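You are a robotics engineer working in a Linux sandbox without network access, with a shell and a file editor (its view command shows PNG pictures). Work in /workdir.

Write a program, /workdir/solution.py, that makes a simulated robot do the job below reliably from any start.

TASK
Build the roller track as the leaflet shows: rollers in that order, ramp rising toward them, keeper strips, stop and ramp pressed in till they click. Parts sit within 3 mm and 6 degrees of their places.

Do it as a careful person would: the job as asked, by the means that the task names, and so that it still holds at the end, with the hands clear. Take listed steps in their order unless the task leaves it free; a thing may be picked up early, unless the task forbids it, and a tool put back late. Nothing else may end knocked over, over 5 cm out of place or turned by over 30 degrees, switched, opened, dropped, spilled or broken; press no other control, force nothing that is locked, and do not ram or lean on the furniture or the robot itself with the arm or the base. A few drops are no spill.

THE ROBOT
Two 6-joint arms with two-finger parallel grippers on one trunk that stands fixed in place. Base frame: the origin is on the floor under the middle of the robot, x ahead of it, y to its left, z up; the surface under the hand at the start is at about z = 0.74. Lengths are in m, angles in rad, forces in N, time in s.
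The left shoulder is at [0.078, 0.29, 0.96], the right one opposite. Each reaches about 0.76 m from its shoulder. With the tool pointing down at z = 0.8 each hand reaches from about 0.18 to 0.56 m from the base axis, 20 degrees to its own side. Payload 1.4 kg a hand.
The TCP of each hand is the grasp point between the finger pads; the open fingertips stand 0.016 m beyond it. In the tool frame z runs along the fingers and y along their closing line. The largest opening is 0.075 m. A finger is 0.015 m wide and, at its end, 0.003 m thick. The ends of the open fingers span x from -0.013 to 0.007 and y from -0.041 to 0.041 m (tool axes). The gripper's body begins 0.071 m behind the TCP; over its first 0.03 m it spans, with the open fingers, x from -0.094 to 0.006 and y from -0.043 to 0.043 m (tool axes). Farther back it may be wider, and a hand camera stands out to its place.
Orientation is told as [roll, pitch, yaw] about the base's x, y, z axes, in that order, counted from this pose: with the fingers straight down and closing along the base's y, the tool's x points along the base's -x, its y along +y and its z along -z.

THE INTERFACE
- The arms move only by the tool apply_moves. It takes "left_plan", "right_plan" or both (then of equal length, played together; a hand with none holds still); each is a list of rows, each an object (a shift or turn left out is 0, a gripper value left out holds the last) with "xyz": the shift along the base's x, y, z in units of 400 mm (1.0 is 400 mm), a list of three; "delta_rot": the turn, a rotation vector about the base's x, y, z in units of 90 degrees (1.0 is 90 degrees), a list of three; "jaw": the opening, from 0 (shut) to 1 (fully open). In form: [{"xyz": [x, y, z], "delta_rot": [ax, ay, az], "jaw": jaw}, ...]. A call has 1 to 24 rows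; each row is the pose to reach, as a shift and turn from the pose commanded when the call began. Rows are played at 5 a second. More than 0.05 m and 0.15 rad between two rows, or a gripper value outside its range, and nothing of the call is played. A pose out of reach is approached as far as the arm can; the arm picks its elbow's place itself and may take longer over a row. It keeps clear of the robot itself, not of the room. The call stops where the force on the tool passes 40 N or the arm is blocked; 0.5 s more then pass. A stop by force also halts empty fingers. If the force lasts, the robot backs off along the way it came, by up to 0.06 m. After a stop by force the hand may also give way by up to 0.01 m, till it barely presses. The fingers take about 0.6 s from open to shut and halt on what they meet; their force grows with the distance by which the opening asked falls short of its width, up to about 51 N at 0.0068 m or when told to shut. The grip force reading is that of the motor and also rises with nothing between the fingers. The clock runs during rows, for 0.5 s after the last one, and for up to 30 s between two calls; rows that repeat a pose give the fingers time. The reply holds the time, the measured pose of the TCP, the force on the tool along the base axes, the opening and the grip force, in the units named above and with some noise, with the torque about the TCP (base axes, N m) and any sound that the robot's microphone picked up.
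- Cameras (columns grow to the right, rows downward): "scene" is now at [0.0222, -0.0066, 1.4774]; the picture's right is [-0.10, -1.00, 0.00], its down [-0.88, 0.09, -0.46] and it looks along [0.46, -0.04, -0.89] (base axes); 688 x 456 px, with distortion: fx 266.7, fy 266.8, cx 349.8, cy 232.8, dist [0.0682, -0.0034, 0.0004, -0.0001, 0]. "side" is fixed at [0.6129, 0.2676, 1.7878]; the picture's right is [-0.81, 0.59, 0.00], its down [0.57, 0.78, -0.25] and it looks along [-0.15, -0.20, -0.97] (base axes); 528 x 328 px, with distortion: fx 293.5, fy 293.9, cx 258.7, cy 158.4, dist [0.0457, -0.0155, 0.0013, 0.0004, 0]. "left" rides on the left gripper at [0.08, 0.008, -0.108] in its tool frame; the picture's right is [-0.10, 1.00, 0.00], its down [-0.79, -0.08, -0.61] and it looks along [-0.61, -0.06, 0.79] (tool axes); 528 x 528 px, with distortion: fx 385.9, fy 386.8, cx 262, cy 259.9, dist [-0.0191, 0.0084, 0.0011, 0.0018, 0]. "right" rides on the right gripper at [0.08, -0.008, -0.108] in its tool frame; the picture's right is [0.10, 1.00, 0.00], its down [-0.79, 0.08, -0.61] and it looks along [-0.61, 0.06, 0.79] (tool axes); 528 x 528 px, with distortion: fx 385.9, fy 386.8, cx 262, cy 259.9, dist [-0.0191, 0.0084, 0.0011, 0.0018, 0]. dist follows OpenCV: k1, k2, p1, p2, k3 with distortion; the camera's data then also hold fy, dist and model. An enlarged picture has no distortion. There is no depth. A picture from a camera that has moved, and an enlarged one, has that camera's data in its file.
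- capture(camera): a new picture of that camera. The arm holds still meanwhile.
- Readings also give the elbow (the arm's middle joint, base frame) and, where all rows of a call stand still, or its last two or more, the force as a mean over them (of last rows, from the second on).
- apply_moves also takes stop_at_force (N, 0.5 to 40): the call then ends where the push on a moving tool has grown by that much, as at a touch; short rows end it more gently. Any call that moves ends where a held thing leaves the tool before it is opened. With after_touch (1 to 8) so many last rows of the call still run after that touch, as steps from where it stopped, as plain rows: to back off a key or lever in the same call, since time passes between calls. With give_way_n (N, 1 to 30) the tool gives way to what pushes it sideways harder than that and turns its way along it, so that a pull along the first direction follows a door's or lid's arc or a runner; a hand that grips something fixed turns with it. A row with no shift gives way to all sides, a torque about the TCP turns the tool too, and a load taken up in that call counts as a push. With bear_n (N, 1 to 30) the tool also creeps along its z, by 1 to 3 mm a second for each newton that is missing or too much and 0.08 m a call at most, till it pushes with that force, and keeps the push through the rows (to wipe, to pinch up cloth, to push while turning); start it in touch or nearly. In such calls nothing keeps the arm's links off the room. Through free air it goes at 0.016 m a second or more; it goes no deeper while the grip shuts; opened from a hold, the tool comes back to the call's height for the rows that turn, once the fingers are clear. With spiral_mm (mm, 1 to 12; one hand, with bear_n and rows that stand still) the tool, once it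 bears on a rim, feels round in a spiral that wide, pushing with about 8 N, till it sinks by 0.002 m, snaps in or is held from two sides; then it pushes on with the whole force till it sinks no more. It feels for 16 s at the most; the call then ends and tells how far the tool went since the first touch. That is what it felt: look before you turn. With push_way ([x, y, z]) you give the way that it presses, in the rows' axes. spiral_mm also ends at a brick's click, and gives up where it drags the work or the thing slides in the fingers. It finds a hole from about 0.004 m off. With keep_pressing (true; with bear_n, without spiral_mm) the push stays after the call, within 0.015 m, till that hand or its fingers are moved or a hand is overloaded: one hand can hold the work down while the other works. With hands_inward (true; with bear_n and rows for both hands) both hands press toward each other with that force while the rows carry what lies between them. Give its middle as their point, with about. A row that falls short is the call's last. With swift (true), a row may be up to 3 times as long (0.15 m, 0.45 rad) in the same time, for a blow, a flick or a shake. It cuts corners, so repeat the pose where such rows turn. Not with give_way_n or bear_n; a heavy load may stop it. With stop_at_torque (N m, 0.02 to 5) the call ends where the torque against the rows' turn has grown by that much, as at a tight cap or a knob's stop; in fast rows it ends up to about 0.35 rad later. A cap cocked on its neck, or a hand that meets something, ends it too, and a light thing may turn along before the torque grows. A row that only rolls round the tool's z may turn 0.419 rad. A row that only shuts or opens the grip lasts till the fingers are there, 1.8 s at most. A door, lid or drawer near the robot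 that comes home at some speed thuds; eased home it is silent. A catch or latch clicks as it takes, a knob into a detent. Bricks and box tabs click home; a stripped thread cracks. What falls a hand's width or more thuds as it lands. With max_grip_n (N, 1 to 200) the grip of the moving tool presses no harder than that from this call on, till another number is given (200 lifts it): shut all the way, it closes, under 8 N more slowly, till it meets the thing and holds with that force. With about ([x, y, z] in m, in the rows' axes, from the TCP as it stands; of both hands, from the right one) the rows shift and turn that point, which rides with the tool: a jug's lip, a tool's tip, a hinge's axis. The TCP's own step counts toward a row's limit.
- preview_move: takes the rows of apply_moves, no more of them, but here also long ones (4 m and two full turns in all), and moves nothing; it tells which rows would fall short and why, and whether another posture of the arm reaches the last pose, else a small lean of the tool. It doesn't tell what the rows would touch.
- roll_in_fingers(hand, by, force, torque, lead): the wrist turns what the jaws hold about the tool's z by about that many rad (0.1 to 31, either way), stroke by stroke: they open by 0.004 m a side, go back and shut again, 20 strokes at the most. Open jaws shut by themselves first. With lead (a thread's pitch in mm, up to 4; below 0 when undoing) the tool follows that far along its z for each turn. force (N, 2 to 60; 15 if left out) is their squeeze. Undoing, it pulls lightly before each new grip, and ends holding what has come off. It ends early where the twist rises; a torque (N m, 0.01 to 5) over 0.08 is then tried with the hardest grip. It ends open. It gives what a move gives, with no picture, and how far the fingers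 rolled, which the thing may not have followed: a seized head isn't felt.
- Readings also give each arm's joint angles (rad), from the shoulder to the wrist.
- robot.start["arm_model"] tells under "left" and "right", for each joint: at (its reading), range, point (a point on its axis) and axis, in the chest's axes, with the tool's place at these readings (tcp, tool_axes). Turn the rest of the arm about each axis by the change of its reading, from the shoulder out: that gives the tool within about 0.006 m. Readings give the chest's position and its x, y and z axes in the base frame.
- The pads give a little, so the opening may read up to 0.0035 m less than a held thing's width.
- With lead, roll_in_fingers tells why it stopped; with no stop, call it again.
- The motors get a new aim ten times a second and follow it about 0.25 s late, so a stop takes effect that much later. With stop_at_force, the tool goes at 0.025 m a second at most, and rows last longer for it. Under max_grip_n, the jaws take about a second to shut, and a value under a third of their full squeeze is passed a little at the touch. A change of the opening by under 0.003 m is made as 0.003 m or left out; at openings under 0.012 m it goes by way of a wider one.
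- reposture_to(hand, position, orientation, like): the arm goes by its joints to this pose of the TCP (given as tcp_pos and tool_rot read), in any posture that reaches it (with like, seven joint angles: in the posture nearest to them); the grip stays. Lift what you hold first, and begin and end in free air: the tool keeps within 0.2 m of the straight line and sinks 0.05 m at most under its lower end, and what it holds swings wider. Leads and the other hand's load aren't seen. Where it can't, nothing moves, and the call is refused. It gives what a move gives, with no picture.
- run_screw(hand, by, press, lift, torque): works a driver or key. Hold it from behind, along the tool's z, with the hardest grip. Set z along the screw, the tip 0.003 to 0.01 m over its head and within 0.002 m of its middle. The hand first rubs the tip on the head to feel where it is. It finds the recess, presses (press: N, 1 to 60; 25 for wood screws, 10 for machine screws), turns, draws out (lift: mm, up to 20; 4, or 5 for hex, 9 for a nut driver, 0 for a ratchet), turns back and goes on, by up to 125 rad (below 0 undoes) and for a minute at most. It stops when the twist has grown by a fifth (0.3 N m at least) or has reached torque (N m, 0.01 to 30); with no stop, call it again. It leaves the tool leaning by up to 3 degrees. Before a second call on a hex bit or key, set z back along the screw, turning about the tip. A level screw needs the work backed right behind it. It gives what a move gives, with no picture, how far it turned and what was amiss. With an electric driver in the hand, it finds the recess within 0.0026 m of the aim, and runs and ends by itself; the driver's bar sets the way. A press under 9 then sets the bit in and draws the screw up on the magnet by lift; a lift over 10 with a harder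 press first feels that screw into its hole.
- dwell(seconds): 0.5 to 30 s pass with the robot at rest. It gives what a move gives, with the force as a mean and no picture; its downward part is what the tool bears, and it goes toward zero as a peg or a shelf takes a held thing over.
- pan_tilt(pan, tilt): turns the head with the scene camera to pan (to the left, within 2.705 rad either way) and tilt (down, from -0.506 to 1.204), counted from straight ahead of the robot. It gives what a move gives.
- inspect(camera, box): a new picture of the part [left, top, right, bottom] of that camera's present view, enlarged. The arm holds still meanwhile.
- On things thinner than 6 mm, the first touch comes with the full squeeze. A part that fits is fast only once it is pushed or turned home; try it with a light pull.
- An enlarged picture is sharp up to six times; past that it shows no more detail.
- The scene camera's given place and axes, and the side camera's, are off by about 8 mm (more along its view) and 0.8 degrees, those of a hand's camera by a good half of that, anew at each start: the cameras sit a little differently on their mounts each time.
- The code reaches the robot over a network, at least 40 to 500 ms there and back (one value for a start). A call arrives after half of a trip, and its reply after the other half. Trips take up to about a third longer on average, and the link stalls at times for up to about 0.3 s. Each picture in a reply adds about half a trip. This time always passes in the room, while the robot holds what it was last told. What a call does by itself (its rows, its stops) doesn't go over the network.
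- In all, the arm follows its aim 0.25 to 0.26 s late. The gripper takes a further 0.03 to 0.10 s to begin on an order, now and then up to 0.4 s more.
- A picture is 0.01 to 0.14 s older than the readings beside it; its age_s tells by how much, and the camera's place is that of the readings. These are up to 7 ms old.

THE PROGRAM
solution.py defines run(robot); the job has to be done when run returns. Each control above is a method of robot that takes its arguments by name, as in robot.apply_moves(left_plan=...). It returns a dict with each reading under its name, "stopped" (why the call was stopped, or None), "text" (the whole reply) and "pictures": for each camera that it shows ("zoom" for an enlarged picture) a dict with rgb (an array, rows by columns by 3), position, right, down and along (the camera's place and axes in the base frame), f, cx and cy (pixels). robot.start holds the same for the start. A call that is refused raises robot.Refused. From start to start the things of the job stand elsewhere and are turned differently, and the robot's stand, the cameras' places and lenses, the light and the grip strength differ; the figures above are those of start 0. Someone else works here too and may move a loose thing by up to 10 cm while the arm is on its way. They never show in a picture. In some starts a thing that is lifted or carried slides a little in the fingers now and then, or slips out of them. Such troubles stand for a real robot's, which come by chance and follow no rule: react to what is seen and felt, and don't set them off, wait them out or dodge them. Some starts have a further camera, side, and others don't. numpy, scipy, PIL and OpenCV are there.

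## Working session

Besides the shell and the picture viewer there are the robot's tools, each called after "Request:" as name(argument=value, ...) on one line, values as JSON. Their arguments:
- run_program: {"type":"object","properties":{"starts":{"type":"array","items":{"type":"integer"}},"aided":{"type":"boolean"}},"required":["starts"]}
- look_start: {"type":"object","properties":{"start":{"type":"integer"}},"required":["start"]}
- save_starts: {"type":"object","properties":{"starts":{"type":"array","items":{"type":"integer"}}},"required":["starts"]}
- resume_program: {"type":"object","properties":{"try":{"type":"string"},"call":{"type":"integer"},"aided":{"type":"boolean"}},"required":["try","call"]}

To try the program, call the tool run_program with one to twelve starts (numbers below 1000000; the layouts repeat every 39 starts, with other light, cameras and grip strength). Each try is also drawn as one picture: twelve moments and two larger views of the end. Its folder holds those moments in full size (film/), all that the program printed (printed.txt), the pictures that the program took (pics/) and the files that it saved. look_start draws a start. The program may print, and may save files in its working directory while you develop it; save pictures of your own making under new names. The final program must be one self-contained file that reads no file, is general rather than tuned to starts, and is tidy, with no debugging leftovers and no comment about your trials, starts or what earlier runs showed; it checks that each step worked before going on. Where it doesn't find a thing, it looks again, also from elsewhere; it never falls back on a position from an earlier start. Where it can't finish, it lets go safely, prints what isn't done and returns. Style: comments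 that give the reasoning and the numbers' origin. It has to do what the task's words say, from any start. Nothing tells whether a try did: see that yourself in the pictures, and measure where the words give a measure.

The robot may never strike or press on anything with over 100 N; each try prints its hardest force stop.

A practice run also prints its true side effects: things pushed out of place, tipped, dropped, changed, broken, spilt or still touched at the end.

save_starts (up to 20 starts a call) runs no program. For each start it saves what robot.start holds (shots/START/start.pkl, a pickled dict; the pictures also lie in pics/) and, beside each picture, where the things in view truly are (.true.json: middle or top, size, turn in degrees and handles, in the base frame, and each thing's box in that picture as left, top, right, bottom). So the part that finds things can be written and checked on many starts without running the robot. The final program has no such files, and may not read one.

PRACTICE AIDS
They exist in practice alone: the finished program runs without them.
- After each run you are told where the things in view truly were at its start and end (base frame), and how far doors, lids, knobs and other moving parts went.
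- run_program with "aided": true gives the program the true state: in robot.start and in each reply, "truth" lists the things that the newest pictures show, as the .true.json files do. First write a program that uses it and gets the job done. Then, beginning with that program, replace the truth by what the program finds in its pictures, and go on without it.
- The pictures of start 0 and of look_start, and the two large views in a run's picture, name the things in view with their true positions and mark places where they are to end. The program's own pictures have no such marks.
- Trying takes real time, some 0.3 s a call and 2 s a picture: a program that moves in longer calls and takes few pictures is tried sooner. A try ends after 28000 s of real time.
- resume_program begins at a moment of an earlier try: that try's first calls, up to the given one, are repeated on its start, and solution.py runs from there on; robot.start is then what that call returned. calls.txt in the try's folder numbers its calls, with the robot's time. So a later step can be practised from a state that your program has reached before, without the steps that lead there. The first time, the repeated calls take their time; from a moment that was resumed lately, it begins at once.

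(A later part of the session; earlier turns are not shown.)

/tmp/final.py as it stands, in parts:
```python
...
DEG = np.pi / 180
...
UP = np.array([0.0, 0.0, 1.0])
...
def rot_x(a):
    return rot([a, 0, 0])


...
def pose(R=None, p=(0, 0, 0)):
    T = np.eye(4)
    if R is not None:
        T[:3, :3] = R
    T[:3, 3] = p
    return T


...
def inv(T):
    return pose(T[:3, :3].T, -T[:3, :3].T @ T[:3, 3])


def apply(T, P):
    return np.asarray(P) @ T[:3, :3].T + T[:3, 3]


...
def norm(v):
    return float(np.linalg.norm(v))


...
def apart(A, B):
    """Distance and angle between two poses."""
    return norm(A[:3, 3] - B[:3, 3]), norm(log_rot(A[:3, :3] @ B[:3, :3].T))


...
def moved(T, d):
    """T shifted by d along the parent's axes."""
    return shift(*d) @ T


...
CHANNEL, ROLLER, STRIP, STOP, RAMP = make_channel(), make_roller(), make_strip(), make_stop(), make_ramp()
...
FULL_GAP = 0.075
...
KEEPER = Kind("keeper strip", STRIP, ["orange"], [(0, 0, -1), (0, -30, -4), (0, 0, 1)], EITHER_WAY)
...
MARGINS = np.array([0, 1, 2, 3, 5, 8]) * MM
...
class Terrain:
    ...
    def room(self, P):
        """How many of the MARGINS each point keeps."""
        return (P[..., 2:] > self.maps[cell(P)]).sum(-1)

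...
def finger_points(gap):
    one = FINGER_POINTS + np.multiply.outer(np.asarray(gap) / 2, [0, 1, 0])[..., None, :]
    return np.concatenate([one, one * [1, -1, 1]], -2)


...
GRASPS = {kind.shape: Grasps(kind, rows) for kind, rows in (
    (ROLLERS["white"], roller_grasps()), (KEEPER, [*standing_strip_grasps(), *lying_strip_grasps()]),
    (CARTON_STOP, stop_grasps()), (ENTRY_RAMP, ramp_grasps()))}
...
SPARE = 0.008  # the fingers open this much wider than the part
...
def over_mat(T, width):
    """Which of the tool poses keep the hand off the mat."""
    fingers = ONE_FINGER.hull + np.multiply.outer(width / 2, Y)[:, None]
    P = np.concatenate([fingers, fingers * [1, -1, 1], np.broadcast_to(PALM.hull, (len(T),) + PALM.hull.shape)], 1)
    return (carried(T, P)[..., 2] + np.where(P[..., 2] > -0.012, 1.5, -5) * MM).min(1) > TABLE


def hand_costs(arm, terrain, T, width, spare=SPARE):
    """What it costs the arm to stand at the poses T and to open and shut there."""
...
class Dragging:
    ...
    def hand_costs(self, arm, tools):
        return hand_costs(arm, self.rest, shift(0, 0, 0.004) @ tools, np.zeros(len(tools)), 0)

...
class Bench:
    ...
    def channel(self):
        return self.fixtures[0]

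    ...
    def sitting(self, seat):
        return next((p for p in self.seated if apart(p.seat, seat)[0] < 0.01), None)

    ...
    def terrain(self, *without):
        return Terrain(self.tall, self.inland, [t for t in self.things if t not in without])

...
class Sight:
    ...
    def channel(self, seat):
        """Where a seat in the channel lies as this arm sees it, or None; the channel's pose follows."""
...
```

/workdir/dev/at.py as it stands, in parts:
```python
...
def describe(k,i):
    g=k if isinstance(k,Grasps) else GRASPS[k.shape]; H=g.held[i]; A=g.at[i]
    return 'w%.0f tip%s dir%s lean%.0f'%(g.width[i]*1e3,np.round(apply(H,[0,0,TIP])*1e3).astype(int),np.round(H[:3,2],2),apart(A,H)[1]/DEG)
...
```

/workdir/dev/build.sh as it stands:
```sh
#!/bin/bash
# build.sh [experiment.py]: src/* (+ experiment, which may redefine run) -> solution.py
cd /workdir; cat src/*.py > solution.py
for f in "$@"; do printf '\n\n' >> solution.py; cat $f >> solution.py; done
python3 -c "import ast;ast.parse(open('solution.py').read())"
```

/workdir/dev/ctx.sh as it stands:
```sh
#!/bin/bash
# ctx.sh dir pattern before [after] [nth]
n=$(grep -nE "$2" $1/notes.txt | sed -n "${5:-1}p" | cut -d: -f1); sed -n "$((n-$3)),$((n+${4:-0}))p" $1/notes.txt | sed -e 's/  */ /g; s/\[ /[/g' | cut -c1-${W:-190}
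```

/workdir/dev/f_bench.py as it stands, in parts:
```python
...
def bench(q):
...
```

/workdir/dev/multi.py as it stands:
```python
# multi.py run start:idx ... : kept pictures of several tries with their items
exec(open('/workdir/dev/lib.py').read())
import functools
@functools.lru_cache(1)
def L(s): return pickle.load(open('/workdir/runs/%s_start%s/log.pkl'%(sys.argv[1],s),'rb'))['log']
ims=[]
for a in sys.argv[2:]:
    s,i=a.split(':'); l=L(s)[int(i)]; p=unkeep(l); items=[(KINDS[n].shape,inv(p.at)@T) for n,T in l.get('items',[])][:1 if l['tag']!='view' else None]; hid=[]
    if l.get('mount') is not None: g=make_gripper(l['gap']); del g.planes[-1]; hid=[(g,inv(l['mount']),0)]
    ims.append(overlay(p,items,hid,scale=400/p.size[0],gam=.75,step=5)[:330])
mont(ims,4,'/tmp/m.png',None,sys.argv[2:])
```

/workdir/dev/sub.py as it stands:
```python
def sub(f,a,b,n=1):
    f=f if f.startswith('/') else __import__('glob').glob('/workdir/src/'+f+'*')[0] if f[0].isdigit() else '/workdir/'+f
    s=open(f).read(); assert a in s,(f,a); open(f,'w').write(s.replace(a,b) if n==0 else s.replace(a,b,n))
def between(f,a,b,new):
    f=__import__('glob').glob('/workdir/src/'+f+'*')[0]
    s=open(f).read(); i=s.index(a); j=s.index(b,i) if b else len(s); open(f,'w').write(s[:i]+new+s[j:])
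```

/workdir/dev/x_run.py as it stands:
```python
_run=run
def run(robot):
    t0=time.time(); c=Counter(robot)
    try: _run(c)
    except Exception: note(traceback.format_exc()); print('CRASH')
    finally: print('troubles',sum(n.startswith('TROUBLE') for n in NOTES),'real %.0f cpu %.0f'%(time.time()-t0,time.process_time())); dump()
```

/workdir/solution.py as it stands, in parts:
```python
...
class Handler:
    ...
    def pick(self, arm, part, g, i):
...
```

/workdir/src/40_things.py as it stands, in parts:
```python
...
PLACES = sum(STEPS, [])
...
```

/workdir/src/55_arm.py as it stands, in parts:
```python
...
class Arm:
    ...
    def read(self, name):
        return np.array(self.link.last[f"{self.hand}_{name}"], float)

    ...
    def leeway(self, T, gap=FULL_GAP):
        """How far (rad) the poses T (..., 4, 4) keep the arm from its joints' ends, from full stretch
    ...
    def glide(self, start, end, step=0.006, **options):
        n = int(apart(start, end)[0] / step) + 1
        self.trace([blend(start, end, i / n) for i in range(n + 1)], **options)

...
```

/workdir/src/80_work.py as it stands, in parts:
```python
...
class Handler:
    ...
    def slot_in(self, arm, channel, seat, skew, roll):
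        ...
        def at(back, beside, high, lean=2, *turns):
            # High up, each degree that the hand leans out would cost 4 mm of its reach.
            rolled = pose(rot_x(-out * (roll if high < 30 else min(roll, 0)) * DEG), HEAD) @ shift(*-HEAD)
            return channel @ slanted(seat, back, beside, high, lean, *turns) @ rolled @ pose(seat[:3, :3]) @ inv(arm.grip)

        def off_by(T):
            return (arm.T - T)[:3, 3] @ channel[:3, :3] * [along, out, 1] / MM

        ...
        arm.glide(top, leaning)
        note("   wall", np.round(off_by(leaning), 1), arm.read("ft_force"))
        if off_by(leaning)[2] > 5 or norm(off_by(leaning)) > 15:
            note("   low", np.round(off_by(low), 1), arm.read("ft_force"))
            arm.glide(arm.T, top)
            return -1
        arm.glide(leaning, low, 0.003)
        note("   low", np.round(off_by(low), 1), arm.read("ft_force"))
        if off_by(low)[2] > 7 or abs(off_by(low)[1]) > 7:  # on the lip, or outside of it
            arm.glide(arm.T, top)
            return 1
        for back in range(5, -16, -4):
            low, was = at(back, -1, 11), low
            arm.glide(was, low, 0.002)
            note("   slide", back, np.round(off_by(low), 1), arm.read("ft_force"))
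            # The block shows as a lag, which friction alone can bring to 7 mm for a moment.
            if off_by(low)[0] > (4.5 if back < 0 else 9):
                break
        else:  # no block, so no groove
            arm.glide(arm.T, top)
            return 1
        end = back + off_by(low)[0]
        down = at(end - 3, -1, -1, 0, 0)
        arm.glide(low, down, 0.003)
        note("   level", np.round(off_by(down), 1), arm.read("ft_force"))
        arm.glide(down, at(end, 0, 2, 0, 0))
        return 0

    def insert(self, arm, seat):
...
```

```bash
cd /workdir && cat > /tmp/e.py <<'E'
exec(open('/workdir/dev/sub.py').read())
sub('80','if off_by(low)[2] > 7 or abs(off_by(low)[1]) > 7:','if off_by(low)[2] > 6 or abs(off_by(low)[1]) > 7:')
sub('80','''        arm.glide(down, at(end, 0, 2, 0, 0))
        return 0
''','''        if off_by(down)[2] > 9:  # it rides on the lip, which is 11 mm high
            arm.glide(arm.T, top)
            return 1
        arm.glide(down, at(end, 0, 2, 0, 0))
        return 0
''')
E
python3 /tmp/e.py; for d in runs/045_start87 runs/045_start107 runs/048_start107 runs/049_start87; do echo == $d; dev/ctx.sh $d "fingers met something\|fingers missed" 7 0 | cut -c1-150; done; dev/ctx.sh runs/049_start87 "fingers missed" 9 0 | cut -c1-150
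```

```text
== runs/045_start87
== runs/045_start107
== runs/048_start107
== runs/049_start87
 #28 held call 612
 settle left 0 [-0.4 -0.2 0.1] 0.26
 held 0.69 gap 7.0 [-0.3 -0.3 -1.3 0.5 -1. 0.1]
 #29 held call 617
 offered 0.83 [-0.5 0.2 0.8 0.9 3.4 -0.4]
 #30 offered call 618
 settle left 1 [0.4 -0.1 0.6] 0.13
 in [0.1 -0.2 0.4]
 gap 0.0 of 8.0 force 45
TROUBLE the fingers missed the keeper stripsed: invalid option -- '7'
Usage: sed [OPTION]... {script-only-if-no-other-script} [input-file]...

  -n, --quiet, --silent
                 suppress automatic printing of pattern space
      --debug
                 annotate program execution
  -e script, --expression=script
                 add the script to the commands to be executed
  -f script-file, --file=script-file
                 add the contents of script-file to the commands to be executed
  --follow-symlinks
                 follow symlinks when processing in place
  -i[SUFFIX], --in-place[=SUFFIX]
                 edit files in place (makes backup if SUFFIX supplied)
  -l N, --line-length=N
                 specify the desired line-wrap length for the 'l' command
  --posix
                 disable all GNU extensions.
  -E, -r, --regexp-extended
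                 use extended regular expressions in the script
                 (for portability use POSIX -E).
  -s, --separate
                 consider files as separate rather than as a single,
                 continuous long stream.
      --sandbox
                 operate in sandbox mode (disable e/r/w commands).
  -u, --unbuffered
                 load minimal amounts of data from the input files and flush
                 the output buffers more often
  -z, --null-data
                 separate lines by NUL characters
      --help     display this help and exit
      --version  output version information and exit

If no -e, --expression, -f, or --file option is given, then the first
non-option argument is taken as the sed script to interpret.  All
remaining arguments are names of input files; if no input files are
specified, then the standard input is read.

GNU sed home page: <https://www.gnu.org/software/sed/>.
General help using GNU software: <https://www.gnu.org/gethelp/>.
sed: invalid option -- '7'
Usage: sed [OPTION]... {script-only-if-no-other-script} [input-file]...

  -n, --quiet, --silent
                 suppress automatic printing of pattern space
      --debug
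                 annotate program execution
  -e script, --expression=script
                 add the script to the commands to be executed
  -f script-file, --file=script-file
                 add the contents of script-file to the commands to be executed
  --follow-symlinks
                 follow symlinks when processing in place
  -i[SUFFIX], --in-place[=SUFFIX]
                 edit files in place (makes backup if SUFFIX supplied)
  -l N, --line-length=N
                 specify the desired line-wrap length for the 'l' command
  --posix
                 disable all GNU extensions.
  -E, -r, --regexp-extended
                 use extended regular expressions in the script
                 (for portability use POSIX -E).
  -s, --separate
                 consider files as separate rather than as a single,
                 continuous long stream.
      --sandbox
                 operate in sandbox mode (disable e/r/w commands).
  -u, --unbuffered
                 load minimal amounts of data from the input files and flush
                 the output buffers more often
  -z, --null-data
                 separate lines by NUL characters
      --help     display this help and exit
      --version  output version information and exit

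If no -e, --expression, -f, or --file option is given, then the first
non-option argument is taken as the sed script to interpret.  All
remaining arguments are names of input files; if no input files are
specified, then the standard input is read.

GNU sed home page: <https://www.gnu.org/software/sed/>.
General help using GNU software: <https://www.gnu.org/gethelp/>.
sed: invalid option -- '7'
Usage: sed [OPTION]... {script-only-if-no-other-script} [input-file]...

  -n, --quiet, --silent
                 suppress automatic printing of pattern space
      --debug
                 annotate program execution
  -e script, --expression=script
                 add the script to the commands to be executed
  -f script-file, --file=script-file
                 add the contents of script-file to the commands to be executed
  --follow-symlinks
                 follow symlinks when processing in place
  -i[SUFFIX], --in-place[=SUFFIX]
                 edit files in place (makes backup if SUFFIX supplied)
  -l N, --line-length=N
                 specify the desired line-wrap length for the 'l' command
  --posix
                 disable all GNU extensions.
  -E, -r, --regexp-extended
                 use extended regular expressions in the script
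                 (for portability use POSIX -E).
  -s, --separate
                 consider files as separate rather than as a single,
                 continuous long stream.
      --sandbox
                 operate in sandbox mode (disable e/r/w commands).
  -u, --unbuffered
                 load minimal amounts of data from the input files and flush
                 the output buffers more often
  -z, --null-data
                 separate lines by NUL characters
      --help     display this help and exit
      --version  output version information and exit

If no -e, --expression, -f, or --file option is given, then the first
non-option argument is taken as the sed script to interpret.  All
remaining arguments are names of input files; if no input files are
specified, then the standard input is read.

GNU sed home page: <https://www.gnu.org/software/sed/>.
General help using GNU software: <https://www.gnu.org/gethelp/>.
sed: invalid option -- '7'
Usage: sed [OPTION]... {script-only-if-no-other-script} [input-file]...

  -n, --quiet, --silent
                 suppress automatic printing of pattern space
      --debug
                 annotate program execution
  -e script, --expression=script
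                 add the script to the commands to be executed
  -f script-file, --file=script-file
                 add the contents of script-file to the commands to be executed
  --follow-symlinks
                 follow symlinks when processing in place
  -i[SUFFIX], --in-place[=SUFFIX]
                 edit files in place (makes backup if SUFFIX supplied)
  -l N, --line-length=N
                 specify the desired line-wrap length for the 'l' command
  --posix
                 disable all GNU extensions.
  -E, -r, --regexp-extended
                 use extended regular expressions in the script
                 (for portability use POSIX -E).
  -s, --separate
                 consider files as separate rather than as a single,
                 continuous long stream.
      --sandbox
                 operate in sandbox mode (disable e/r/w commands).
  -u, --unbuffered
                 load minimal amounts of data from the input files and flush
                 the output buffers more often
  -z, --null-data
                 separate lines by NUL characters
      --help     display this help and exit
      --version  output version information and exit

If no -e, --expression, -f, or --file option is given, then the first
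non-option argument is taken as the sed script to interpret.  All
remaining arguments are names of input files; if no input files are
specified, then the standard input is read.

GNU sed home page: <https://www.gnu.org/software/sed/>.
General help using GNU software: <https://www.gnu.org/gethelp/>.
```

```bash
cd /workdir && for d in runs/045_start85 runs/045_start101; do echo == $d; dev/ctx.sh $d "no way on" 16 0 | cut -c1-150; done; dev/ctx.sh runs/045_start101 "disagree" 14 0 | cut -c1-150; dev/ctx.sh runs/045_start85 "channel is not where" 22 0 | cut -c1-150
```

```text
== runs/045_start85
 #88 loose call 589
 pulled [26. 69. -5.] [-4.1 0. 1.6]
 channel again [0.82 0.82 0.62 0.58] [1.1 -0.2 0. -0. -0. 0.1]
 review [('blu*', 0.74), ('red*', 0.76), ('red*', 0.78), ('whi*', 0.76), ('whi*', 0.75), ('whi*', 0.74), ('whi*', 0.72), ('whi*', 0.67), ('kee*', 0.78
 #89 view call 604
 drag depth 0 69 10.5
pick keeper strip left cost 28.3 [0.696 0.239 0.745] w8 tip[-40 0 34] dir[0. -0.84 -0.54] lean0
 settle left 0 [0.1 0.2 -0.8] 0.37
 loose keeper strip [0.82 0.35 0.83 0.85] 0.85 [-0.3 -0.1 -0.1] [0.2 2.7 -2.7] up 7.5
 #90 loose call 609
 settle left 1 [-0.6 -0.8 -0.6] 0.18
 down [0.1 0.8 0.4] [-3.3 0.8 4.5] open 20
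 gap 7.0 of 8.0 force 58
 held 0.83 gap 7.0 [3.1 2.3 4.2 25. 0.1 0.3]
 #91 held call 616
put away keeper strip [0.39 0. 0.767] 0.6
TROUBLE no way on for the keeper strip
== runs/045_start101
 channel again [0.78 0.78 0.59 0.57] [0.2 -0.8 0. 0. -0. -0.1]
 review [('blu*', 0.73), ('red*', 0.71), ('red*', 0.67), ('whi*', 0.82), ('whi*', 0.78), ('whi*', 0.75), ('whi*', 0.73), ('whi*', 0.7), ('kee*', 0.95)
 #89 view call 607
 drag depth 0 38 32.3
 drag depth 1 205 32.3
 drag depth 2 176 19.9
pick keeper strip right cost 30.4 [0.705 -0.088 0.745] w8 tip[20 1 34] dir[-0.26 -0.74 -0.62] lean0
 settle right 0 [1.5 -0.9 1.1] 0.36
 loose keeper strip [0.82 0.3 0.83 0.83] 0.83 [0.4 0.5 0. ] [0.2 1.9 -0.9] up 7.5
 #90 loose call 612
 settle right 1 [0.1 -0.2 0. ] 0.38
 down [2.3 1.3 1. ] [-4.3 -1.2 3.9] open 20
 gap 7.0 of 8.0 force 60
 held 0.70 gap 7.0 [1.8 2.8 3.4 30.2 -1.5 -8. ]
 #91 held call 619
put away keeper strip [0.39 0.03 0.775] 0.6
TROUBLE no way on for the keeper strip
 review [('blu*', 0.73), ('red*', 0.71), ('red*', 0.67), ('whi*', 0.82), ('whi*', 0.78), ('whi*', 0.75), ('whi*', 0.73), ('whi*', 0.7), ('kee*', 0.95)
 #105 view call 747
pick keeper strip left cost 13.2 [0.689 0.223 0.759] w8 tip[0 -1 34] dir[0. 0.91 -0.42] lean0
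 settle left 0 [3.5 0.6 3.4] 0.77
 loose keeper strip [0.29 0.36 0.33 0.46] 0.46 [1.4 4.4 -0. ] [6.6 0.5 -12.1] up 68.4
 #106 loose call 752
pick keeper strip left cost 13.1 [0.695 0.223 0.747] w8 tip[0 -1 34] dir[0. 0.91 -0.42] lean0
 settle left 0 [0.4 -0.4 0.3] 0.29
 loose keeper strip [0.49 0.34 0.53 0.74] 0.74 [7.4 24.1 -0.2] [8.2 5.2 -6.5] up 43.2
 #107 loose call 756
pick keeper strip left cost 13.9 [0.703 0.229 0.741] w8 tip[0 -3 34] dir[-0.26 0.93 -0.25] lean0
 settle left 0 [-1.1 0.8 -2.5] 0.27
 loose keeper strip [0.52 0.28 0.59 0.34 0.81] 0.86 [10.6 34. -0.2] [-1.5 -1.8 1.2] up 7.6
 #108 loose call 760
TROUBLE the pictures of the keeper strip disagree
 settle left 1 [0.6 0. 2.6] 0.18
 wall [1.1 1.4 6.6] [0. -0.2 -0.2]
 low [1.1 1.4 15.6] [0. -0.2 -0.2]
 settle left 1 [0.4 0.1 3.2] 0.42
 held 0.69 gap 12.2 [-0.3 0. 0.5 0.3 0.1 -0.3]
 #113 held call 783
 channel 0.68 [-0.1 0.5 0.1 0. -0.1 0. ]
 settle left 0 [1.2 -0.8 0. ] 0.12
 wall [-1.7 -1.6 -1.4] [-2.3 0.7 0.6]
 low [-1.9 -1.3 5. ] [-1.3 2. 4. ]
 slide 5 [0.2 -1.5 5.6] [-3. 0.8 2.4]
 slide 1 [3.5 -1.6 6.2] [-0.1 -1.7 3.1]
 slide -3 [6.6 -1.6 7. ] [1.5 -2.3 0.9]
 level [3.4 -0.6 9.5] [-2.9 2. 3.3]
inserted 1 3.2
 channel 0.55 [-0.3 0. 0.3 0.1 0.1 -0. ]
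 sits keeper strip [0.5 0.05] [-2.3 1.9 1.7 -1.2 1.8 -0.1]
 #114 sits call 795
SEATED keeper strip t 1628 [([0.527, -0.029, 0.772], 89.0, 15)] [([0.5, 0.076, 0.756], -91.0, 0)]
press keeper strip right 0.1 [0.14 0.02 -0.99]
 settle right 0 [-0. -0.5 0.6] 0.31
 channel 0.34 [-1.7 1. 0. 0. 0.2 0.1]
TROUBLE the channel is not where it was
```

```bash
cd /workdir && for d in runs/045_start87 runs/045_start107 runs/048_start107 runs/049_start87; do echo == $d; dev/ctx.sh $d "fingers met something" 6 0 | cut -c1-150; done; dev/ctx.sh runs/049_start87 "fingers missed" 22 12 | cut -c1-150
```

```text
== runs/045_start87
pick keeper strip left cost 8.3 [0.522 0.116 0.746] w38 tip[40 -1 19] dir[0.26 -0.97 0. ] lean0
 settle left 0 [0.6 0.1 0.3] 0.36
 loose keeper strip [0.9 0.58 0.9 0.92] 0.92 [-0.1 0.2 -0. ] [3.8 -0.2 -3. ] up 7.7
 #66 loose call 418
 settle left 0 [0.3 0.2 -1.6] 0.42
 down [1.4 -0.6 9. ] [0.6 -1.2 7.8] open 58
TROUBLE the fingers met something beside the keeper strip
== runs/045_start107
pick keeper strip left cost 9.6 [0.544 0.189 0.748] w38 tip[60 -3 19] dir[0. -1. 0.] lean0
 settle left 0 [1. -0.9 0.1] 0.30
 loose keeper strip [0.89 0.54 0.86 0.64] 0.89 [0.1 -1. -0.1] [1. 0.7 -1.2] up 15.3
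 #86 loose call 541
 settle left 1 [-0.4 0.3 0.2] 0.19
 down [-0. -0.5 14. ] [0.3 -1.6 8.7] open 58
TROUBLE the fingers met something beside the keeper strip
== runs/048_start107
pick keeper strip left cost 9.6 [0.544 0.189 0.748] w38 tip[60 -3 19] dir[0. -1. 0.] lean0
 settle left 0 [1.3 0.4 0.9] 0.31
 loose keeper strip [0.89 0.53 0.88 0.63] 0.89 [0.4 -0.9 -0.1] [0.7 0.8 -0.9] up 15.6
 #8 loose call 478
 settle left 0 [-0.4 0.4 -0.3] 0.23
 down [0.8 0.3 14. ] [4.6 -3.3 9.3] open 58
TROUBLE the fingers met something beside the keeper strip
== runs/049_start87
pick keeper strip left cost 8.3 [0.522 0.116 0.746] w38 tip[40 -1 19] dir[0.26 -0.97 0. ] lean0
 settle left 0 [0.6 0.3 -1.1] 0.23
 loose keeper strip [0.9 0.53 0.9 0.92] 0.92 [-0.1 0.2 0. ] [3.9 0.1 -3.2] up 7.7
 #4 loose call 418
 settle left 0 [0.3 0.4 -1.9] 0.13
 down [-0.5 -0.6 9.1] [0. 0.4 9. ] open 58
TROUBLE the fingers met something beside the keeper strip
pick keeper strip right cost 26.1 [0.7 -0.4 0.745] w8 tip[-40 4 34] dir[0.5 -0.78 -0.37] lean0
 settle right 0 [-0.8 -0.1 -0.9] 0.12
 loose keeper strip [0.88 0.4 0.88 0.9 ] 0.90 [0.3 0.5 0.1] [0.9 -1. -2.6] up 7.6
 #26 loose call 599
 settle right 2 [-0.9 -0. -1.1] 0.25
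 down [-0. 0.5 -2.6] [-3. 0.5 2.7] open 28
 gap 7.0 of 8.0 force 58
 held 0.67 gap 7.0 [-0.6 -1.6 4.1 -15.3 0.4 10.1]
 #27 held call 607
next air cost 20.8 [0.372 0.006 0.854]
to left w8 tip[80 5 34] dir[-0.5 -0.84 -0.22] lean0
 settle right 0 [3.4 3.3 4.5] 0.66
 held 0.68 gap 7.0 [-0.6 -0.2 -1.6 -0.3 -1.9 0.7]
 #28 held call 612
 settle left 0 [-0.4 -0.2 0.1] 0.26
 held 0.69 gap 7.0 [-0.3 -0.3 -1.3 0.5 -1. 0.1]
 #29 held call 617
 offered 0.83 [-0.5 0.2 0.8 0.9 3.4 -0.4]
 #30 offered call 618
 settle left 1 [0.4 -0.1 0.6] 0.13
 in [0.1 -0.2 0.4]
 gap 0.0 of 8.0 force 45
TROUBLE the fingers missed the keeper strip
 channel again [0.79 0.79 0.58 0.56] [-0.2 1.3 0. 0. 0. -0. ]
 review [('blu*', 0.8), ('red*', 0.73), ('red*', 0.67), ('whi*', 0.84), ('whi*', 0.8), ('whi*', 0.74), ('whi*', 0.74), ('whi*', 0.7), ('kee*', 0.84), 
 #31 view call 639
next air cost 21.1 [0.391 0. 0.854]
to left w8 tip[80 5 34] dir[-0.5 -0.84 -0.22] lean0
 settle right 0 [1.2 2. 2.3] 0.59
 held 0.50 gap 7.0 [0.4 0.6 3.2 -2.7 2.3 0.4]
 #32 held call 644
 settle left 0 [1. -0.3 0.6] 0.14
 held 0.51 gap 7.0 [0.1 0.6 1.9 -1.1 0.9 -0.1]
 #33 held call 649
 offered 0.88 [1.7 -1. -0.1 -0.1 0.5 -0. ]
```

```bash
cd /workdir && python3 dev/multi.py 045 87:65 87:66 87:67 87:68 107:85 107:86 107:87 107:97; sed -n '/^class Terrain/,$p' src/50_terrain.py; grep -n -B1 -A12 'def make_rack\|RACK =' src/25_parts.py | head -60
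```

```text
class Terrain:
    """Heights of what is on the mat, grown by each of the MARGINS. A hand that is clear of a
    height map is clear of it on the whole way straight down, too."""

    def __init__(self, tall, inland, things):
        self.inland, heights = inland, tall.copy()
        for t in things:
            raise_to(heights, t.shape, t.T)
        self.maps = np.empty(GRID + MARGINS.shape, np.float32)
        for k, margin in enumerate(MARGINS.tolist()):
            self.maps[..., k] = cv2.dilate(heights, disc(2 * round(margin / MM) + 1)) + 0.6 * margin

    def room(self, P):
        """How many of the MARGINS each point keeps."""
        return (P[..., 2:] > self.maps[cell(P)]).sum(-1)

    def shortfall(self, P):
        """How far points must rise to be clear of the mat and of things, by the widest margin."""
        return float(np.max(np.maximum(self.maps[cell(P) + (-1,)], TABLE) - P[..., 2]))

    def overhang(self, P):
        """How much too near the mat's edge each point is."""
        return np.abs(P[..., :2] - np.clip(P[..., :2], *self.inland)).max(-1)


def split_gripper():
    """The +y finger, from its pad's plane, and the hand without its fingers."""
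    shut = make_gripper(0.0)
    rest, finger = Shape(), Shape()
    for V in shut.corners:
        (finger if V[:, 1].min() >= 0 else rest if V[:, 1].max() > 0 else Shape()).solid(V / MM)
    return finger.done(), rest.done()


ONE_FINGER, PALM = split_gripper()
FINE, ROUGH, BODY_POINTS = ONE_FINGER.skin(0.002), ONE_FINGER.skin(0.006), PALM.skin(0.012)
FINGER_POINTS = np.vstack([FINE[FINE[:, 2] > 0.004], ROUGH[ROUGH[:, 2] <= 0.004]])  # dense near the tip


def finger_points(gap):
    one = FINGER_POINTS + np.multiply.outer(np.asarray(gap) / 2, [0, 1, 0])[..., None, :]
    return np.concatenate([one, one * [1, -1, 1]], -2)


def hand_points(gap):
    return np.vstack([finger_points(gap), BODY_POINTS])
90-
91:def make_rack(full):
92-    """The rollers lie across it."""
93-    s = Shape()
94-    s.body(box(-130, 130, -36.1, 36.1, 0, 4), 0.8, 0.2)
95-    for k in (1, -1):
96-        s.body(box(-115, 115, 22 * k, 27 * k, 4, 26), 0.0, 0.3)
97-    for seat in RACK_SEATS * full:
98-        s.body(drum(18.08, -20, 20, 24) + seat, 1.0, 0.2)
99-    return s.done()
100-
101-
102-def make_holder():
103-    s = Shape()
```

View /tmp/m.png

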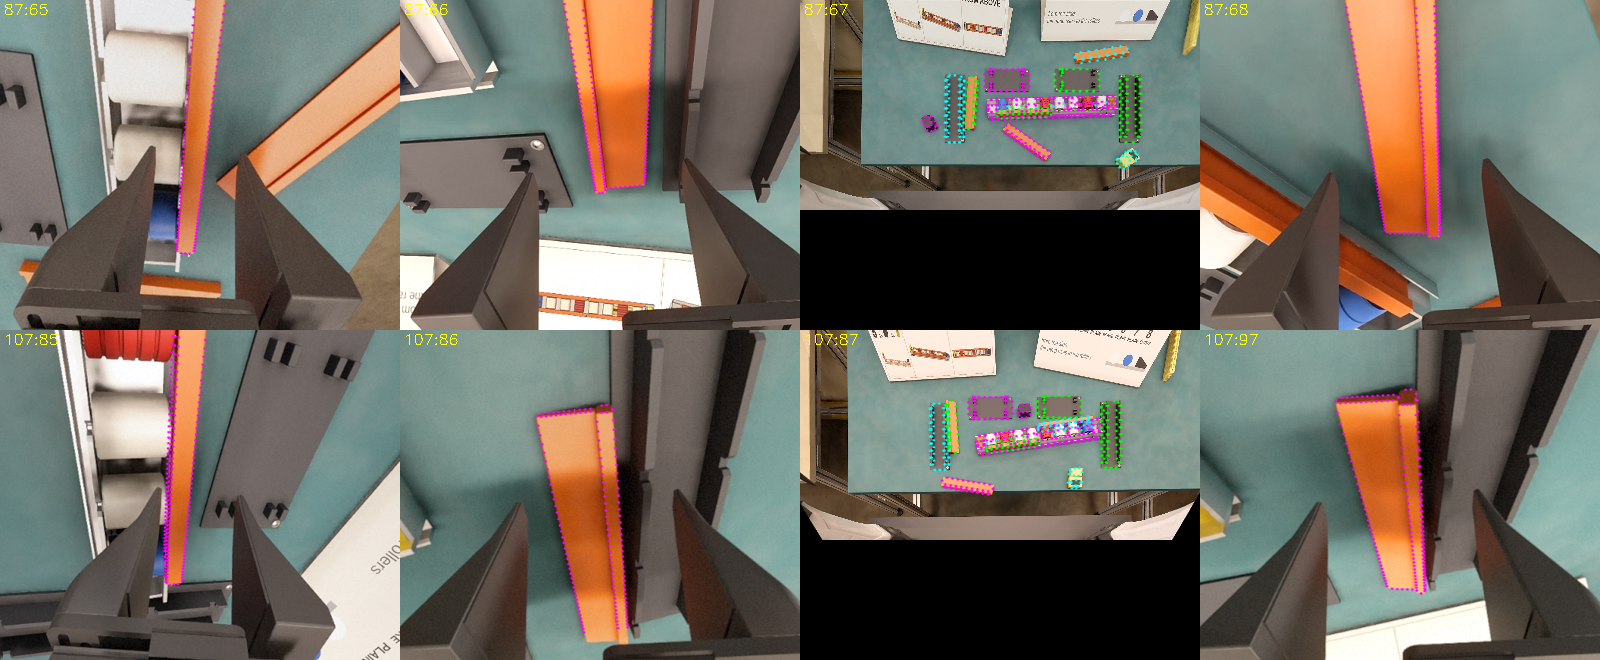

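```bash
cd /workdir && cat > /tmp/t.py <<'E'
exec(open('/workdir/dev/at.py').read())
for d,i,want in (('045_start87',66,'w38 tip[40 -1 19] dir[ 0.26 -0.97'),('045_start107',86,'w38 tip[60 -3 19] dir[ 0. -1.')):
    b,l=at('/workdir/runs/'+d,i); T1=l['items'][0][1]
    part=min(b.parts,key=lambda p:norm(p.middle-apply(T1,KEEPER.middle))); T0=part.T; arm=b.arms[0]; g=GRASPS[STRIP]
    k=min(range(len(g.at)),key=lambda k:np.dot(apart(moved(T0@g.at[k],(arm.T-T0@g.at[k])[2,3]*UP),arm.T),(1,.3)))
    print(describe(g,k),MARGINS)
    for T in (T0,T1):
        part.T=T; rest=b.terrain(part); spans=g.span[k]+np.arange(0,.013,.004); TT=np.array([T@g.at[k]]*4)
        print(hand_costs(arm,rest,TT,spans), over_mat(TT,spans+SPARE), [int(rest.room(apply(TT[0],finger_points(s+SPARE))).min()) for s in spans])
E
python3 /tmp/t.py
```

```text
w38 tip[40 -1 19] dir[ 0.26 -0.97  0.  ] lean0 [0.    0.001 0.002 0.003 0.005 0.008]
[   0.4571    1.9071 1500.1571 1500.1571] [ True  True  True  True] [4, 2, 0, 0]
[1000.4124 1000.4124 1000.4124 1000.4124] [False False False False] [3, 1, 0, 0]
w38 tip[60 -3 19] dir[ 0. -1.  0.] lean0 [0.    0.001 0.002 0.003 0.005 0.008]
[   0.4847 1000.1847 1000.1847 1000.1847] [ True False False False] [4, 2, 0, 0]
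[1000.08 1000.08 1000.08 1000.08] [False False False False] [3, 1, 0, 0]
```

```bash
cd /workdir && cat > /tmp/e.py <<'E'
exec(open('/workdir/dev/sub.py').read())
between('80','''        T, spans, rest = part.T @ g.at[i], g.span[i]''','''        if g is GRASPS[ROLLER]:''','''        T, rest = part.T @ g.at[i], self.bench.terrain(part)
        gaps = np.minimum(g.span[i] + SPARE + np.arange(0, 0.013, 0.004), FULL_GAP)
        rooms = np.minimum(rest.room(apply(T, finger_points(gaps))).min(1), 4)  # four MARGINS are 3 mm
        leeways = np.minimum(arm.leeway(np.array([T] * len(gaps)), gaps), 0.06)
        gap = gaps[np.logical_and.accumulate((rooms >= rooms[0]) & (leeways >= leeways[0]))].max()
''')
E
python3 /tmp/e.py; grep -n -A3 '^def apply' src/10_geom.py; sed -n '/def pick/,/start = clear_of/p' src/80_work.py; dev/ctx.sh runs/045_start112 "doesn't click" 50 0 | cut -c1-130 | grep -v settle | tail -42
```

```text
59:def apply(T, P):
60-    return np.asarray(P) @ T[:3, :3].T + T[:3, 3]
61-
62-
    def pick(self, arm, part, g, i):
        # Where there is room the fingers open wider, since one that comes down on a part's edge tips it.
        T, rest = part.T @ g.at[i], self.bench.terrain(part)
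        gaps = np.minimum(g.span[i] + SPARE + np.arange(0, 0.013, 0.004), FULL_GAP)
        rooms = np.minimum(rest.room(apply(T, finger_points(gaps))).min(1), 4)  # four MARGINS are 3 mm
        leeways = np.minimum(arm.leeway(np.array([T] * len(gaps)), gaps), 0.06)
        gap = gaps[np.logical_and.accumulate((rooms >= rooms[0]) & (leeways >= leeways[0]))].max()
        if g is GRASPS[ROLLER]:  # the fingertips must shut over the walls on which it rests
            T = moved(T, np.clip(rest.shortfall(apply(T, finger_points(g.width[i]))) - MM, 0, 0.003) * UP)
        start = clear_of(self.bench.terrain(), T, hand_points(gap))
 held 0.91 gap 12.3 [0.4 0. 0.4 0. -0.9 -0.2]
 #122 held call 858
 channel 0.85 [0.6 -0.3 -0.4 0. 0.3 0.1]
 wall [0.2 0.2 -4.8] [2.1 -1.3 0.2]
 low [0.2 0.2 2. ] [-0.6 0. 0.1]
 slide 5 [0.9 0.5 0.7] [-0.8 -0.2 -1.8]
 slide 1 [0.5 0.6 5.2] [-3.4 1.1 -1.1]
 slide -3 [1. 0.7 6.4] [-2.9 1.7 -1. ]
 slide -7 [2.9 2.1 7.9] [-2. 2.3 0.2]
 slide -11 [6.1 1.3 8.6] [-3.9 3. 0. ]
 level [3.4 1.4 9.3] [3.4 -0.9 1.6]
inserted 1 0
 channel 0.84 [-2.1 1. 0.8 0.2 0.3 0.2]
 sits keeper strip [0.9 0.45] [2.4 -0.2 -0.7 0.1 -1.1 -0. ]
 #123 sits call 872
SEATED keeper strip t 1639 [([0.542, 0.043, 0.767], -89.0, 3)] [([0.515, -0.056, 0.756], -89.0, 0)]
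press keeper strip left 0.2 [0.13 -0.06 -0.99]
 channel 0.70 [2.5 -1.3 -0.7 -0. 0.3 -0.2]
 touch [3.3 -0.6 4. ] [0.9 0.4 5.8]
 press 11 [-2.8 0.4 -0.1] [0.7 0.6 14.4]
 press 18 [-5.4 0.3 -3.9] [-0.7 0.9 21.4]
 >> 883 apply_moves stopped in row 3 (left hand): the arm was blocked (hand on something outside); the commanded pose is now the m
 press 24 [-1. -0.8 3.8] [-3.4 3. 3.4]
pressed False 4.0 [([0.542, 0.043, 0.767], -89.0, 3)]
press keeper strip right 0.4 [0.24 0.14 -0.96]
 regained [-0.2 -0.1 0.2 -0.1 -0. -0. ]
 channel 0.57 [-1.1 -1.6 -0.2 0. -0.1 -0. ]
 touch [2.2 -0.2 6.6] [-2.5 -1.4 5.4]
 press 11 [-0.8 -0.8 2.9] [-0.5 -0.9 15.3]
 >> 901 apply_moves stopped in row 3 (right hand): the arm was blocked (hand on something outside); the commanded pose is now the 
 press 18 [5.1 -0.9 7.3] [0. 0.2 1.2]
pressed False 6.6 [([0.542, 0.043, 0.767], -89.0, 3)]
press keeper strip left 0.1 [0.14 0.01 -0.99]
 regained [-0.3 0.1 0.1 0.1 0. -0.1]
 channel 0.70 [0.8 1.6 -0.4 0.1 0.3 0. ]
 touch [-0.9 -0.5 0.3] [2.2 0.3 6. ]
 press 11 [-4.5 0.5 -3.2] [3.5 -1. 15.4]
 press 18 [-7.2 0.7 -7.2] [1.5 0.2 23.2]
 >> 918 apply_moves stopped in row 3 (left hand): the arm was blocked (hand on something outside); the commanded pose is now the m
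 press 25 [-1.7 -0.3 0.2] [-2. 0.1 4.9]
pressed False 0.3 [([0.542, 0.043, 0.767], -89.0, 3)]
TROUBLE the keeper strip doesn't click
```

```bash
cd /workdir && cat > /tmp/t.py <<'E'
exec(open('/workdir/dev/at.py').read())
b,l=at('/workdir/runs/045_start107',134); T1=l['items'][0][1]
part=min(b.parts,key=lambda p:norm(p.middle-apply(T1,KEEPER.middle))); g=GRASPS[STRIP]; C=b.channel.T
print(np.round(inv(C)@T1,3), np.round(apply(inv(C)@T1,KEEPER.middle),4))
seat=[s for k,s in PLACES if k is KEEPER and not b.sitting(s)][0]; out=np.sign(seat[1,3])
for name,roll,y0,z0 in (('lip',55,None,0),('stand',12,0.0375,0),('stand0',3,0.0375,0)):
    R=rot_x(out*roll*DEG); P=KEEPER.shape.hull@R.T
    y=y0 if y0 else 0.0335+38e-3*np.sin(roll*DEG)+6.6e-3*np.cos(roll*DEG)-0.002
    part.T=C@pose(R,[seat[0,3],out*y,-P[:,2].min()]); print(name,np.round(apply(inv(C),part.middle),4))
    rest=b.terrain(part)
    for arm in b.arms:
        c=hand_costs(arm,rest,part.T@g.at,g.span)+g.cost
        for k in np.argsort(c)[:3]: print('  ',arm.hand,'%.1f'%c[k],describe(g,k),np.round((part.T@g.at[k])[:3,2],2))
E
python3 /tmp/t.py; sed -n '/^def grounded/,$p' src/40_things.py;  sed -n '/^def grounded/,/^def find_channel_again/p' src/45*.py | head -10; grep -n "^def " src/45*
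```

```text
[[ 1.    -0.016 -0.002 -0.118]
 [ 0.008  0.57  -0.822  0.055]
 [ 0.014  0.822  0.57   0.006]
 [ 0.     0.     0.     1.   ]] [-0.1184  0.0397  0.0164]
lip [-0.103   0.0508  0.013 ]
   left 9.5 w8 tip[-60   5  34] dir[ 0.5  -0.84 -0.22] lean0 [-0.23 -0.54 -0.81]
   left 9.5 w8 tip[-80   5  34] dir[ 0.5  -0.84 -0.22] lean0 [-0.23 -0.54 -0.81]
   left 10.1 w8 tip[-80   4  34] dir[ 0.5  -0.78 -0.37] lean0 [-0.08 -0.52 -0.85]
   right 29.2 w8 tip[ 0  2 34] dir[-0.26 -0.81 -0.53] lean0 [-0.07  0.25 -0.97]
   right 29.2 w8 tip[-40   2  34] dir[-0.26 -0.81 -0.53] lean0 [-0.07  0.25 -0.97]
   right 29.3 w8 tip[20  3 34] dir[-0.5  -0.73 -0.47] lean0 [-0.1   0.49 -0.87]
stand [-0.103   0.0335  0.0191]
   left 1000.0 w13 tip[ 0  0 30] dir[ 0.  0. -1.] lean0 [ 0.21  0.03 -0.98]
   left 1000.0 w13 tip[ 0  0 30] dir[ 0.  0. -1.] lean0 [ 0.21  0.03 -0.98]
   left 1000.1 w13 tip[ 0  0 30] dir[-0.17  0.   -0.98] lean0 [ 0.18  0.2  -0.96]
   right 1000.4 w13 tip[ 0  0 30] dir[ 0.34  0.   -0.94] lean0 [ 0.24 -0.31 -0.92]
   right 1000.4 w13 tip[ 0  0 30] dir[ 0.34  0.   -0.94] lean0 [ 0.24 -0.31 -0.92]
   right 1000.5 w13 tip[-52   0  30] dir[ 0.  0. -1.] lean0 [ 0.21  0.03 -0.98]
stand0 [-0.103   0.0365  0.0191]
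   left 1000.0 w13 tip[ 0  0 30] dir[ 0.  0. -1.] lean0 [ 0.05  0.01 -1.  ]
   left 1000.0 w13 tip[ 0  0 30] dir[ 0.  0. -1.] lean0 [ 0.05  0.01 -1.  ]
   left 1000.1 w13 tip[ 0  0 30] dir[ 0.17  0.   -0.98] lean0 [ 0.07 -0.17 -0.98]
   right 13.8 w13 tip[52  0 32] dir[-0.17  0.   -0.98] lean10 [-0.14  0.16 -0.98]
   right 1000.0 w13 tip[ 0  0 30] dir[ 0.  0. -1.] lean0 [ 0.05  0.01 -1.  ]
   right 1000.1 w13 tip[ 0  0 30] dir[ 0.17  0.   -0.98] lean0 [ 0.07 -0.17 -0.98]
def grounded(kind, T, eye, others):
    """One picture tells little of distance: slides the part along the line of sight to the lowest place where
    it lies on the mat or on the other things. Gives that pose, and by how much it is still against nature."""
    middle = apply(T, kind.middle)
    ray = (eye - middle) / (eye - middle)[2]
    if kind.round:
        for seat in cradles(others):
            if norm(middle + ray * (seat[2, 3] - middle[2]) - seat[:3, 3]) < 0.006 and abs(T[:3, 1] @ seat[:3, 1]) > 0.98:
                return seat, 0.0
    if kind is KEEPER and T[2, 2] > 0.97:
        for slot in [t.T @ pose(rot_z(np.pi / 2), (x * MM, 0, 4 * MM))
                     for t in others if t.kind is STRIP_HOLDER for x in HOLDER_SLOTS]:
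            along, across, _ = apply(inv(slot), T[:3, 3] + ray * (slot[2, 3] - T[2, 3]))
            if abs(across) < 0.004 and abs(along) < 0.035 and abs(T[:3, 0] @ slot[:3, 1]) < 0.05:
                return slot @ shift(along, 0, 0), 0.0
    P = apply(T, kind.skin)
    lifts = TABLE - P[:, 2].min() + np.arange(0, 0.05, 0.001)
    depth = overlap(P[::2] + lifts[:, None, None] * ray, others)
    # An overlap of 1 mm is within the error of the poses. A strip can't hang in the air at both ends for long.
    k = np.argmin(lifts + 15 * np.maximum(depth - MM, 0) + 2 * depth)
    return moved(T, ray * lifts[k]), 4 * max(depth[k] - 0.002, 0) + 0.5 * (lifts[k] - lifts[0])
8:def top_view(pictures):
29:def disc(width):
33:def bench_area(view):
48:def best_boxes(weight, length, width, count, step):
70:def cover(view, things, grow):
77:def at_first(kind):
82:def find_fixture(view, kind, weight):
105:def level_camera(view, fits):
123:def find_fixtures(view, area):
149:def find_channel_again(view, area, shape, was, fixed):
163:def judge(pic, kind, fit, hiders, mask=None):
180:def stances(view, kind, u, yaw, mask, keep):
208:def find_cradled(view, kind, known):
221:def find_fallen(view, kind, mask, known):
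243:def find_part(view, kind, mask, known):
272:def find_as_before(view, part, known, mask=None):
279:def unexplained(view, area, kind, things, anywhere):
297:def find_parts(view, area, kinds, known, before=()):
```

```bash
cd /workdir && for d in runs/039_start* runs/04[0-25]_start*; do grep -n -E '^TROUBLE.*(held thing left|slipped)' $d/notes.txt | cut -d: -f1 | while read n; do echo "$(basename $d) $(head -$n $d/notes.txt | grep -E '^pick' | tail -1 | cut -c1-28) | $(head -$((n-1)) $d/notes.txt | grep -v '#\|>>' | tail -2 | cut -c1-42 | tr '\n' '|') $(sed -n ${n}p $d/notes.txt | cut -c9-26)"; done; done; ls -d runs/039_start* runs/04[0-25]_start* | wc -l
```

```text
039_start26 pick keeper strip left cost  |  down [-0.8 -1.2 -1.6] [-2.2 -1.6  8.3] op| gap 7.9 of 8.0 force 55| stopped in row 6 (
039_start26 pick stop right cost 7.0 [ 0 | next air cost 6.2 [ 0.33  -0.022  0.835]|to left w21 tip[ 0  0 49] dir[ 0.  0. -1.]| stopped in row 4 (
039_start30 pick keeper strip right cost |  gap 7.0 of 8.0 force 58| held 0.31 gap 7.0 False| the keeper strip s
039_start30 pick keeper strip right cost |  down [-0.   0.7  4.9] [-2.5 -3.6 19. ] op| gap 37.0 of 38.0 force 58| stopped in row 6 (
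039_start32 pick red roller right cost 0 |  down [-0.9 -1.  -0.5] [-1.1 -1.   0.9] op| gap 39.0 of 40.0 force 56| stopped in row 6 (
039_start32 pick keeper strip left cost  |  gap 7.2 of 8.0 force 56| held 0.15 gap 7.2 False| the keeper strip s
039_start32 pick keeper strip left cost  |   settle left 0 [ 0.7 -0.9  3.8] 0.51| held 0.32 gap 7.2 False| the keeper strip s
040_start34 pick keeper strip left cost  |    aim [ 6.  5. 14.] 8|   aim [ 3. -2. 12.] 4| stopped in row 10 
040_start38 pick keeper strip left cost  | next air cost 6.8 [0.32  0.013 0.847]|to right w13 tip[ 0  0 30] dir[ 0.  0. -1.| stopped in row 6 (
040_start38 pick keeper strip left cost  | next air cost 7.4 [0.384 0.013 0.874]|to right w13 tip[-52   0  30] dir[ 0.  0. | stopped in row 3 (
041_start34 pick blue roller right cost  |  held 0.81 gap 39.0 [ 0.  -0.1  0.2 -0.1 -| channel 0.87 [-0.7  0.2 -0.1  0.3 -0.  -0| stopped in row 11 
041_start34 pick keeper strip left cost  | next air cost 24.6 [0.315 0.013 0.874]|to left w8 tip[ 0  2 34] dir[ 0.   -0.97 -| stopped in row 15 
042_start40 pick keeper strip right cost |  down [ 0.7 -1.7  0.1] [ 1.4  0.5 -0.1] op| gap 12.4 of 13.2 force 58| stopped in row 6 (
042_start51 pick keeper strip left cost  |  held 0.76 gap 13.2 [  0.5  -0.6  -0.8 -18|next goal cost 1.0 [0.536 0.14  0.748]| stopped in row 3 (
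042_start74 pick stop right cost 6.7 [ 0 |  down [1.1 1.1 0.6] [-0.1 -0.8  2. ] open | gap 49.2 of 50.0 force 58| stopped in row 5 (
045_start79 pick stop right cost 7.0 [ 0 |  down [-0.  -0.1  0.7] [ 0.5 -0.2  0.8] op| gap 42.3 of 43.2 force 58| stopped in row 6 (
50
```

```bash
cd /workdir && dev/build.sh dev/dbg.py dev/x_run.py && python3 -c "import ast;ast.parse(open('solution.py').read())" && cat > /tmp/t.py <<'E'
exec(open('/workdir/dev/at.py').read())
b,l=at('/workdir/runs/045_start87',66); T1=l['items'][0][1]
part=min(b.parts,key=lambda p:norm(p.middle-apply(T1,KEEPER.middle))); T0=part.T; arm=b.arms[0]; g=GRASPS[STRIP]
k=min(range(len(g.at)),key=lambda k:np.dot(apart(moved(T0@g.at[k],(arm.T-T0@g.at[k])[2,3]*UP),arm.T),(1,.3)))
part.T=T1
def f(gap,**k): print('gap',gap); raise SystemExit
arm.fingers=f
Handler(b).pick(arm,part,g,k)
E
python3 /tmp/t.py
```

```text
gap 0.046
```

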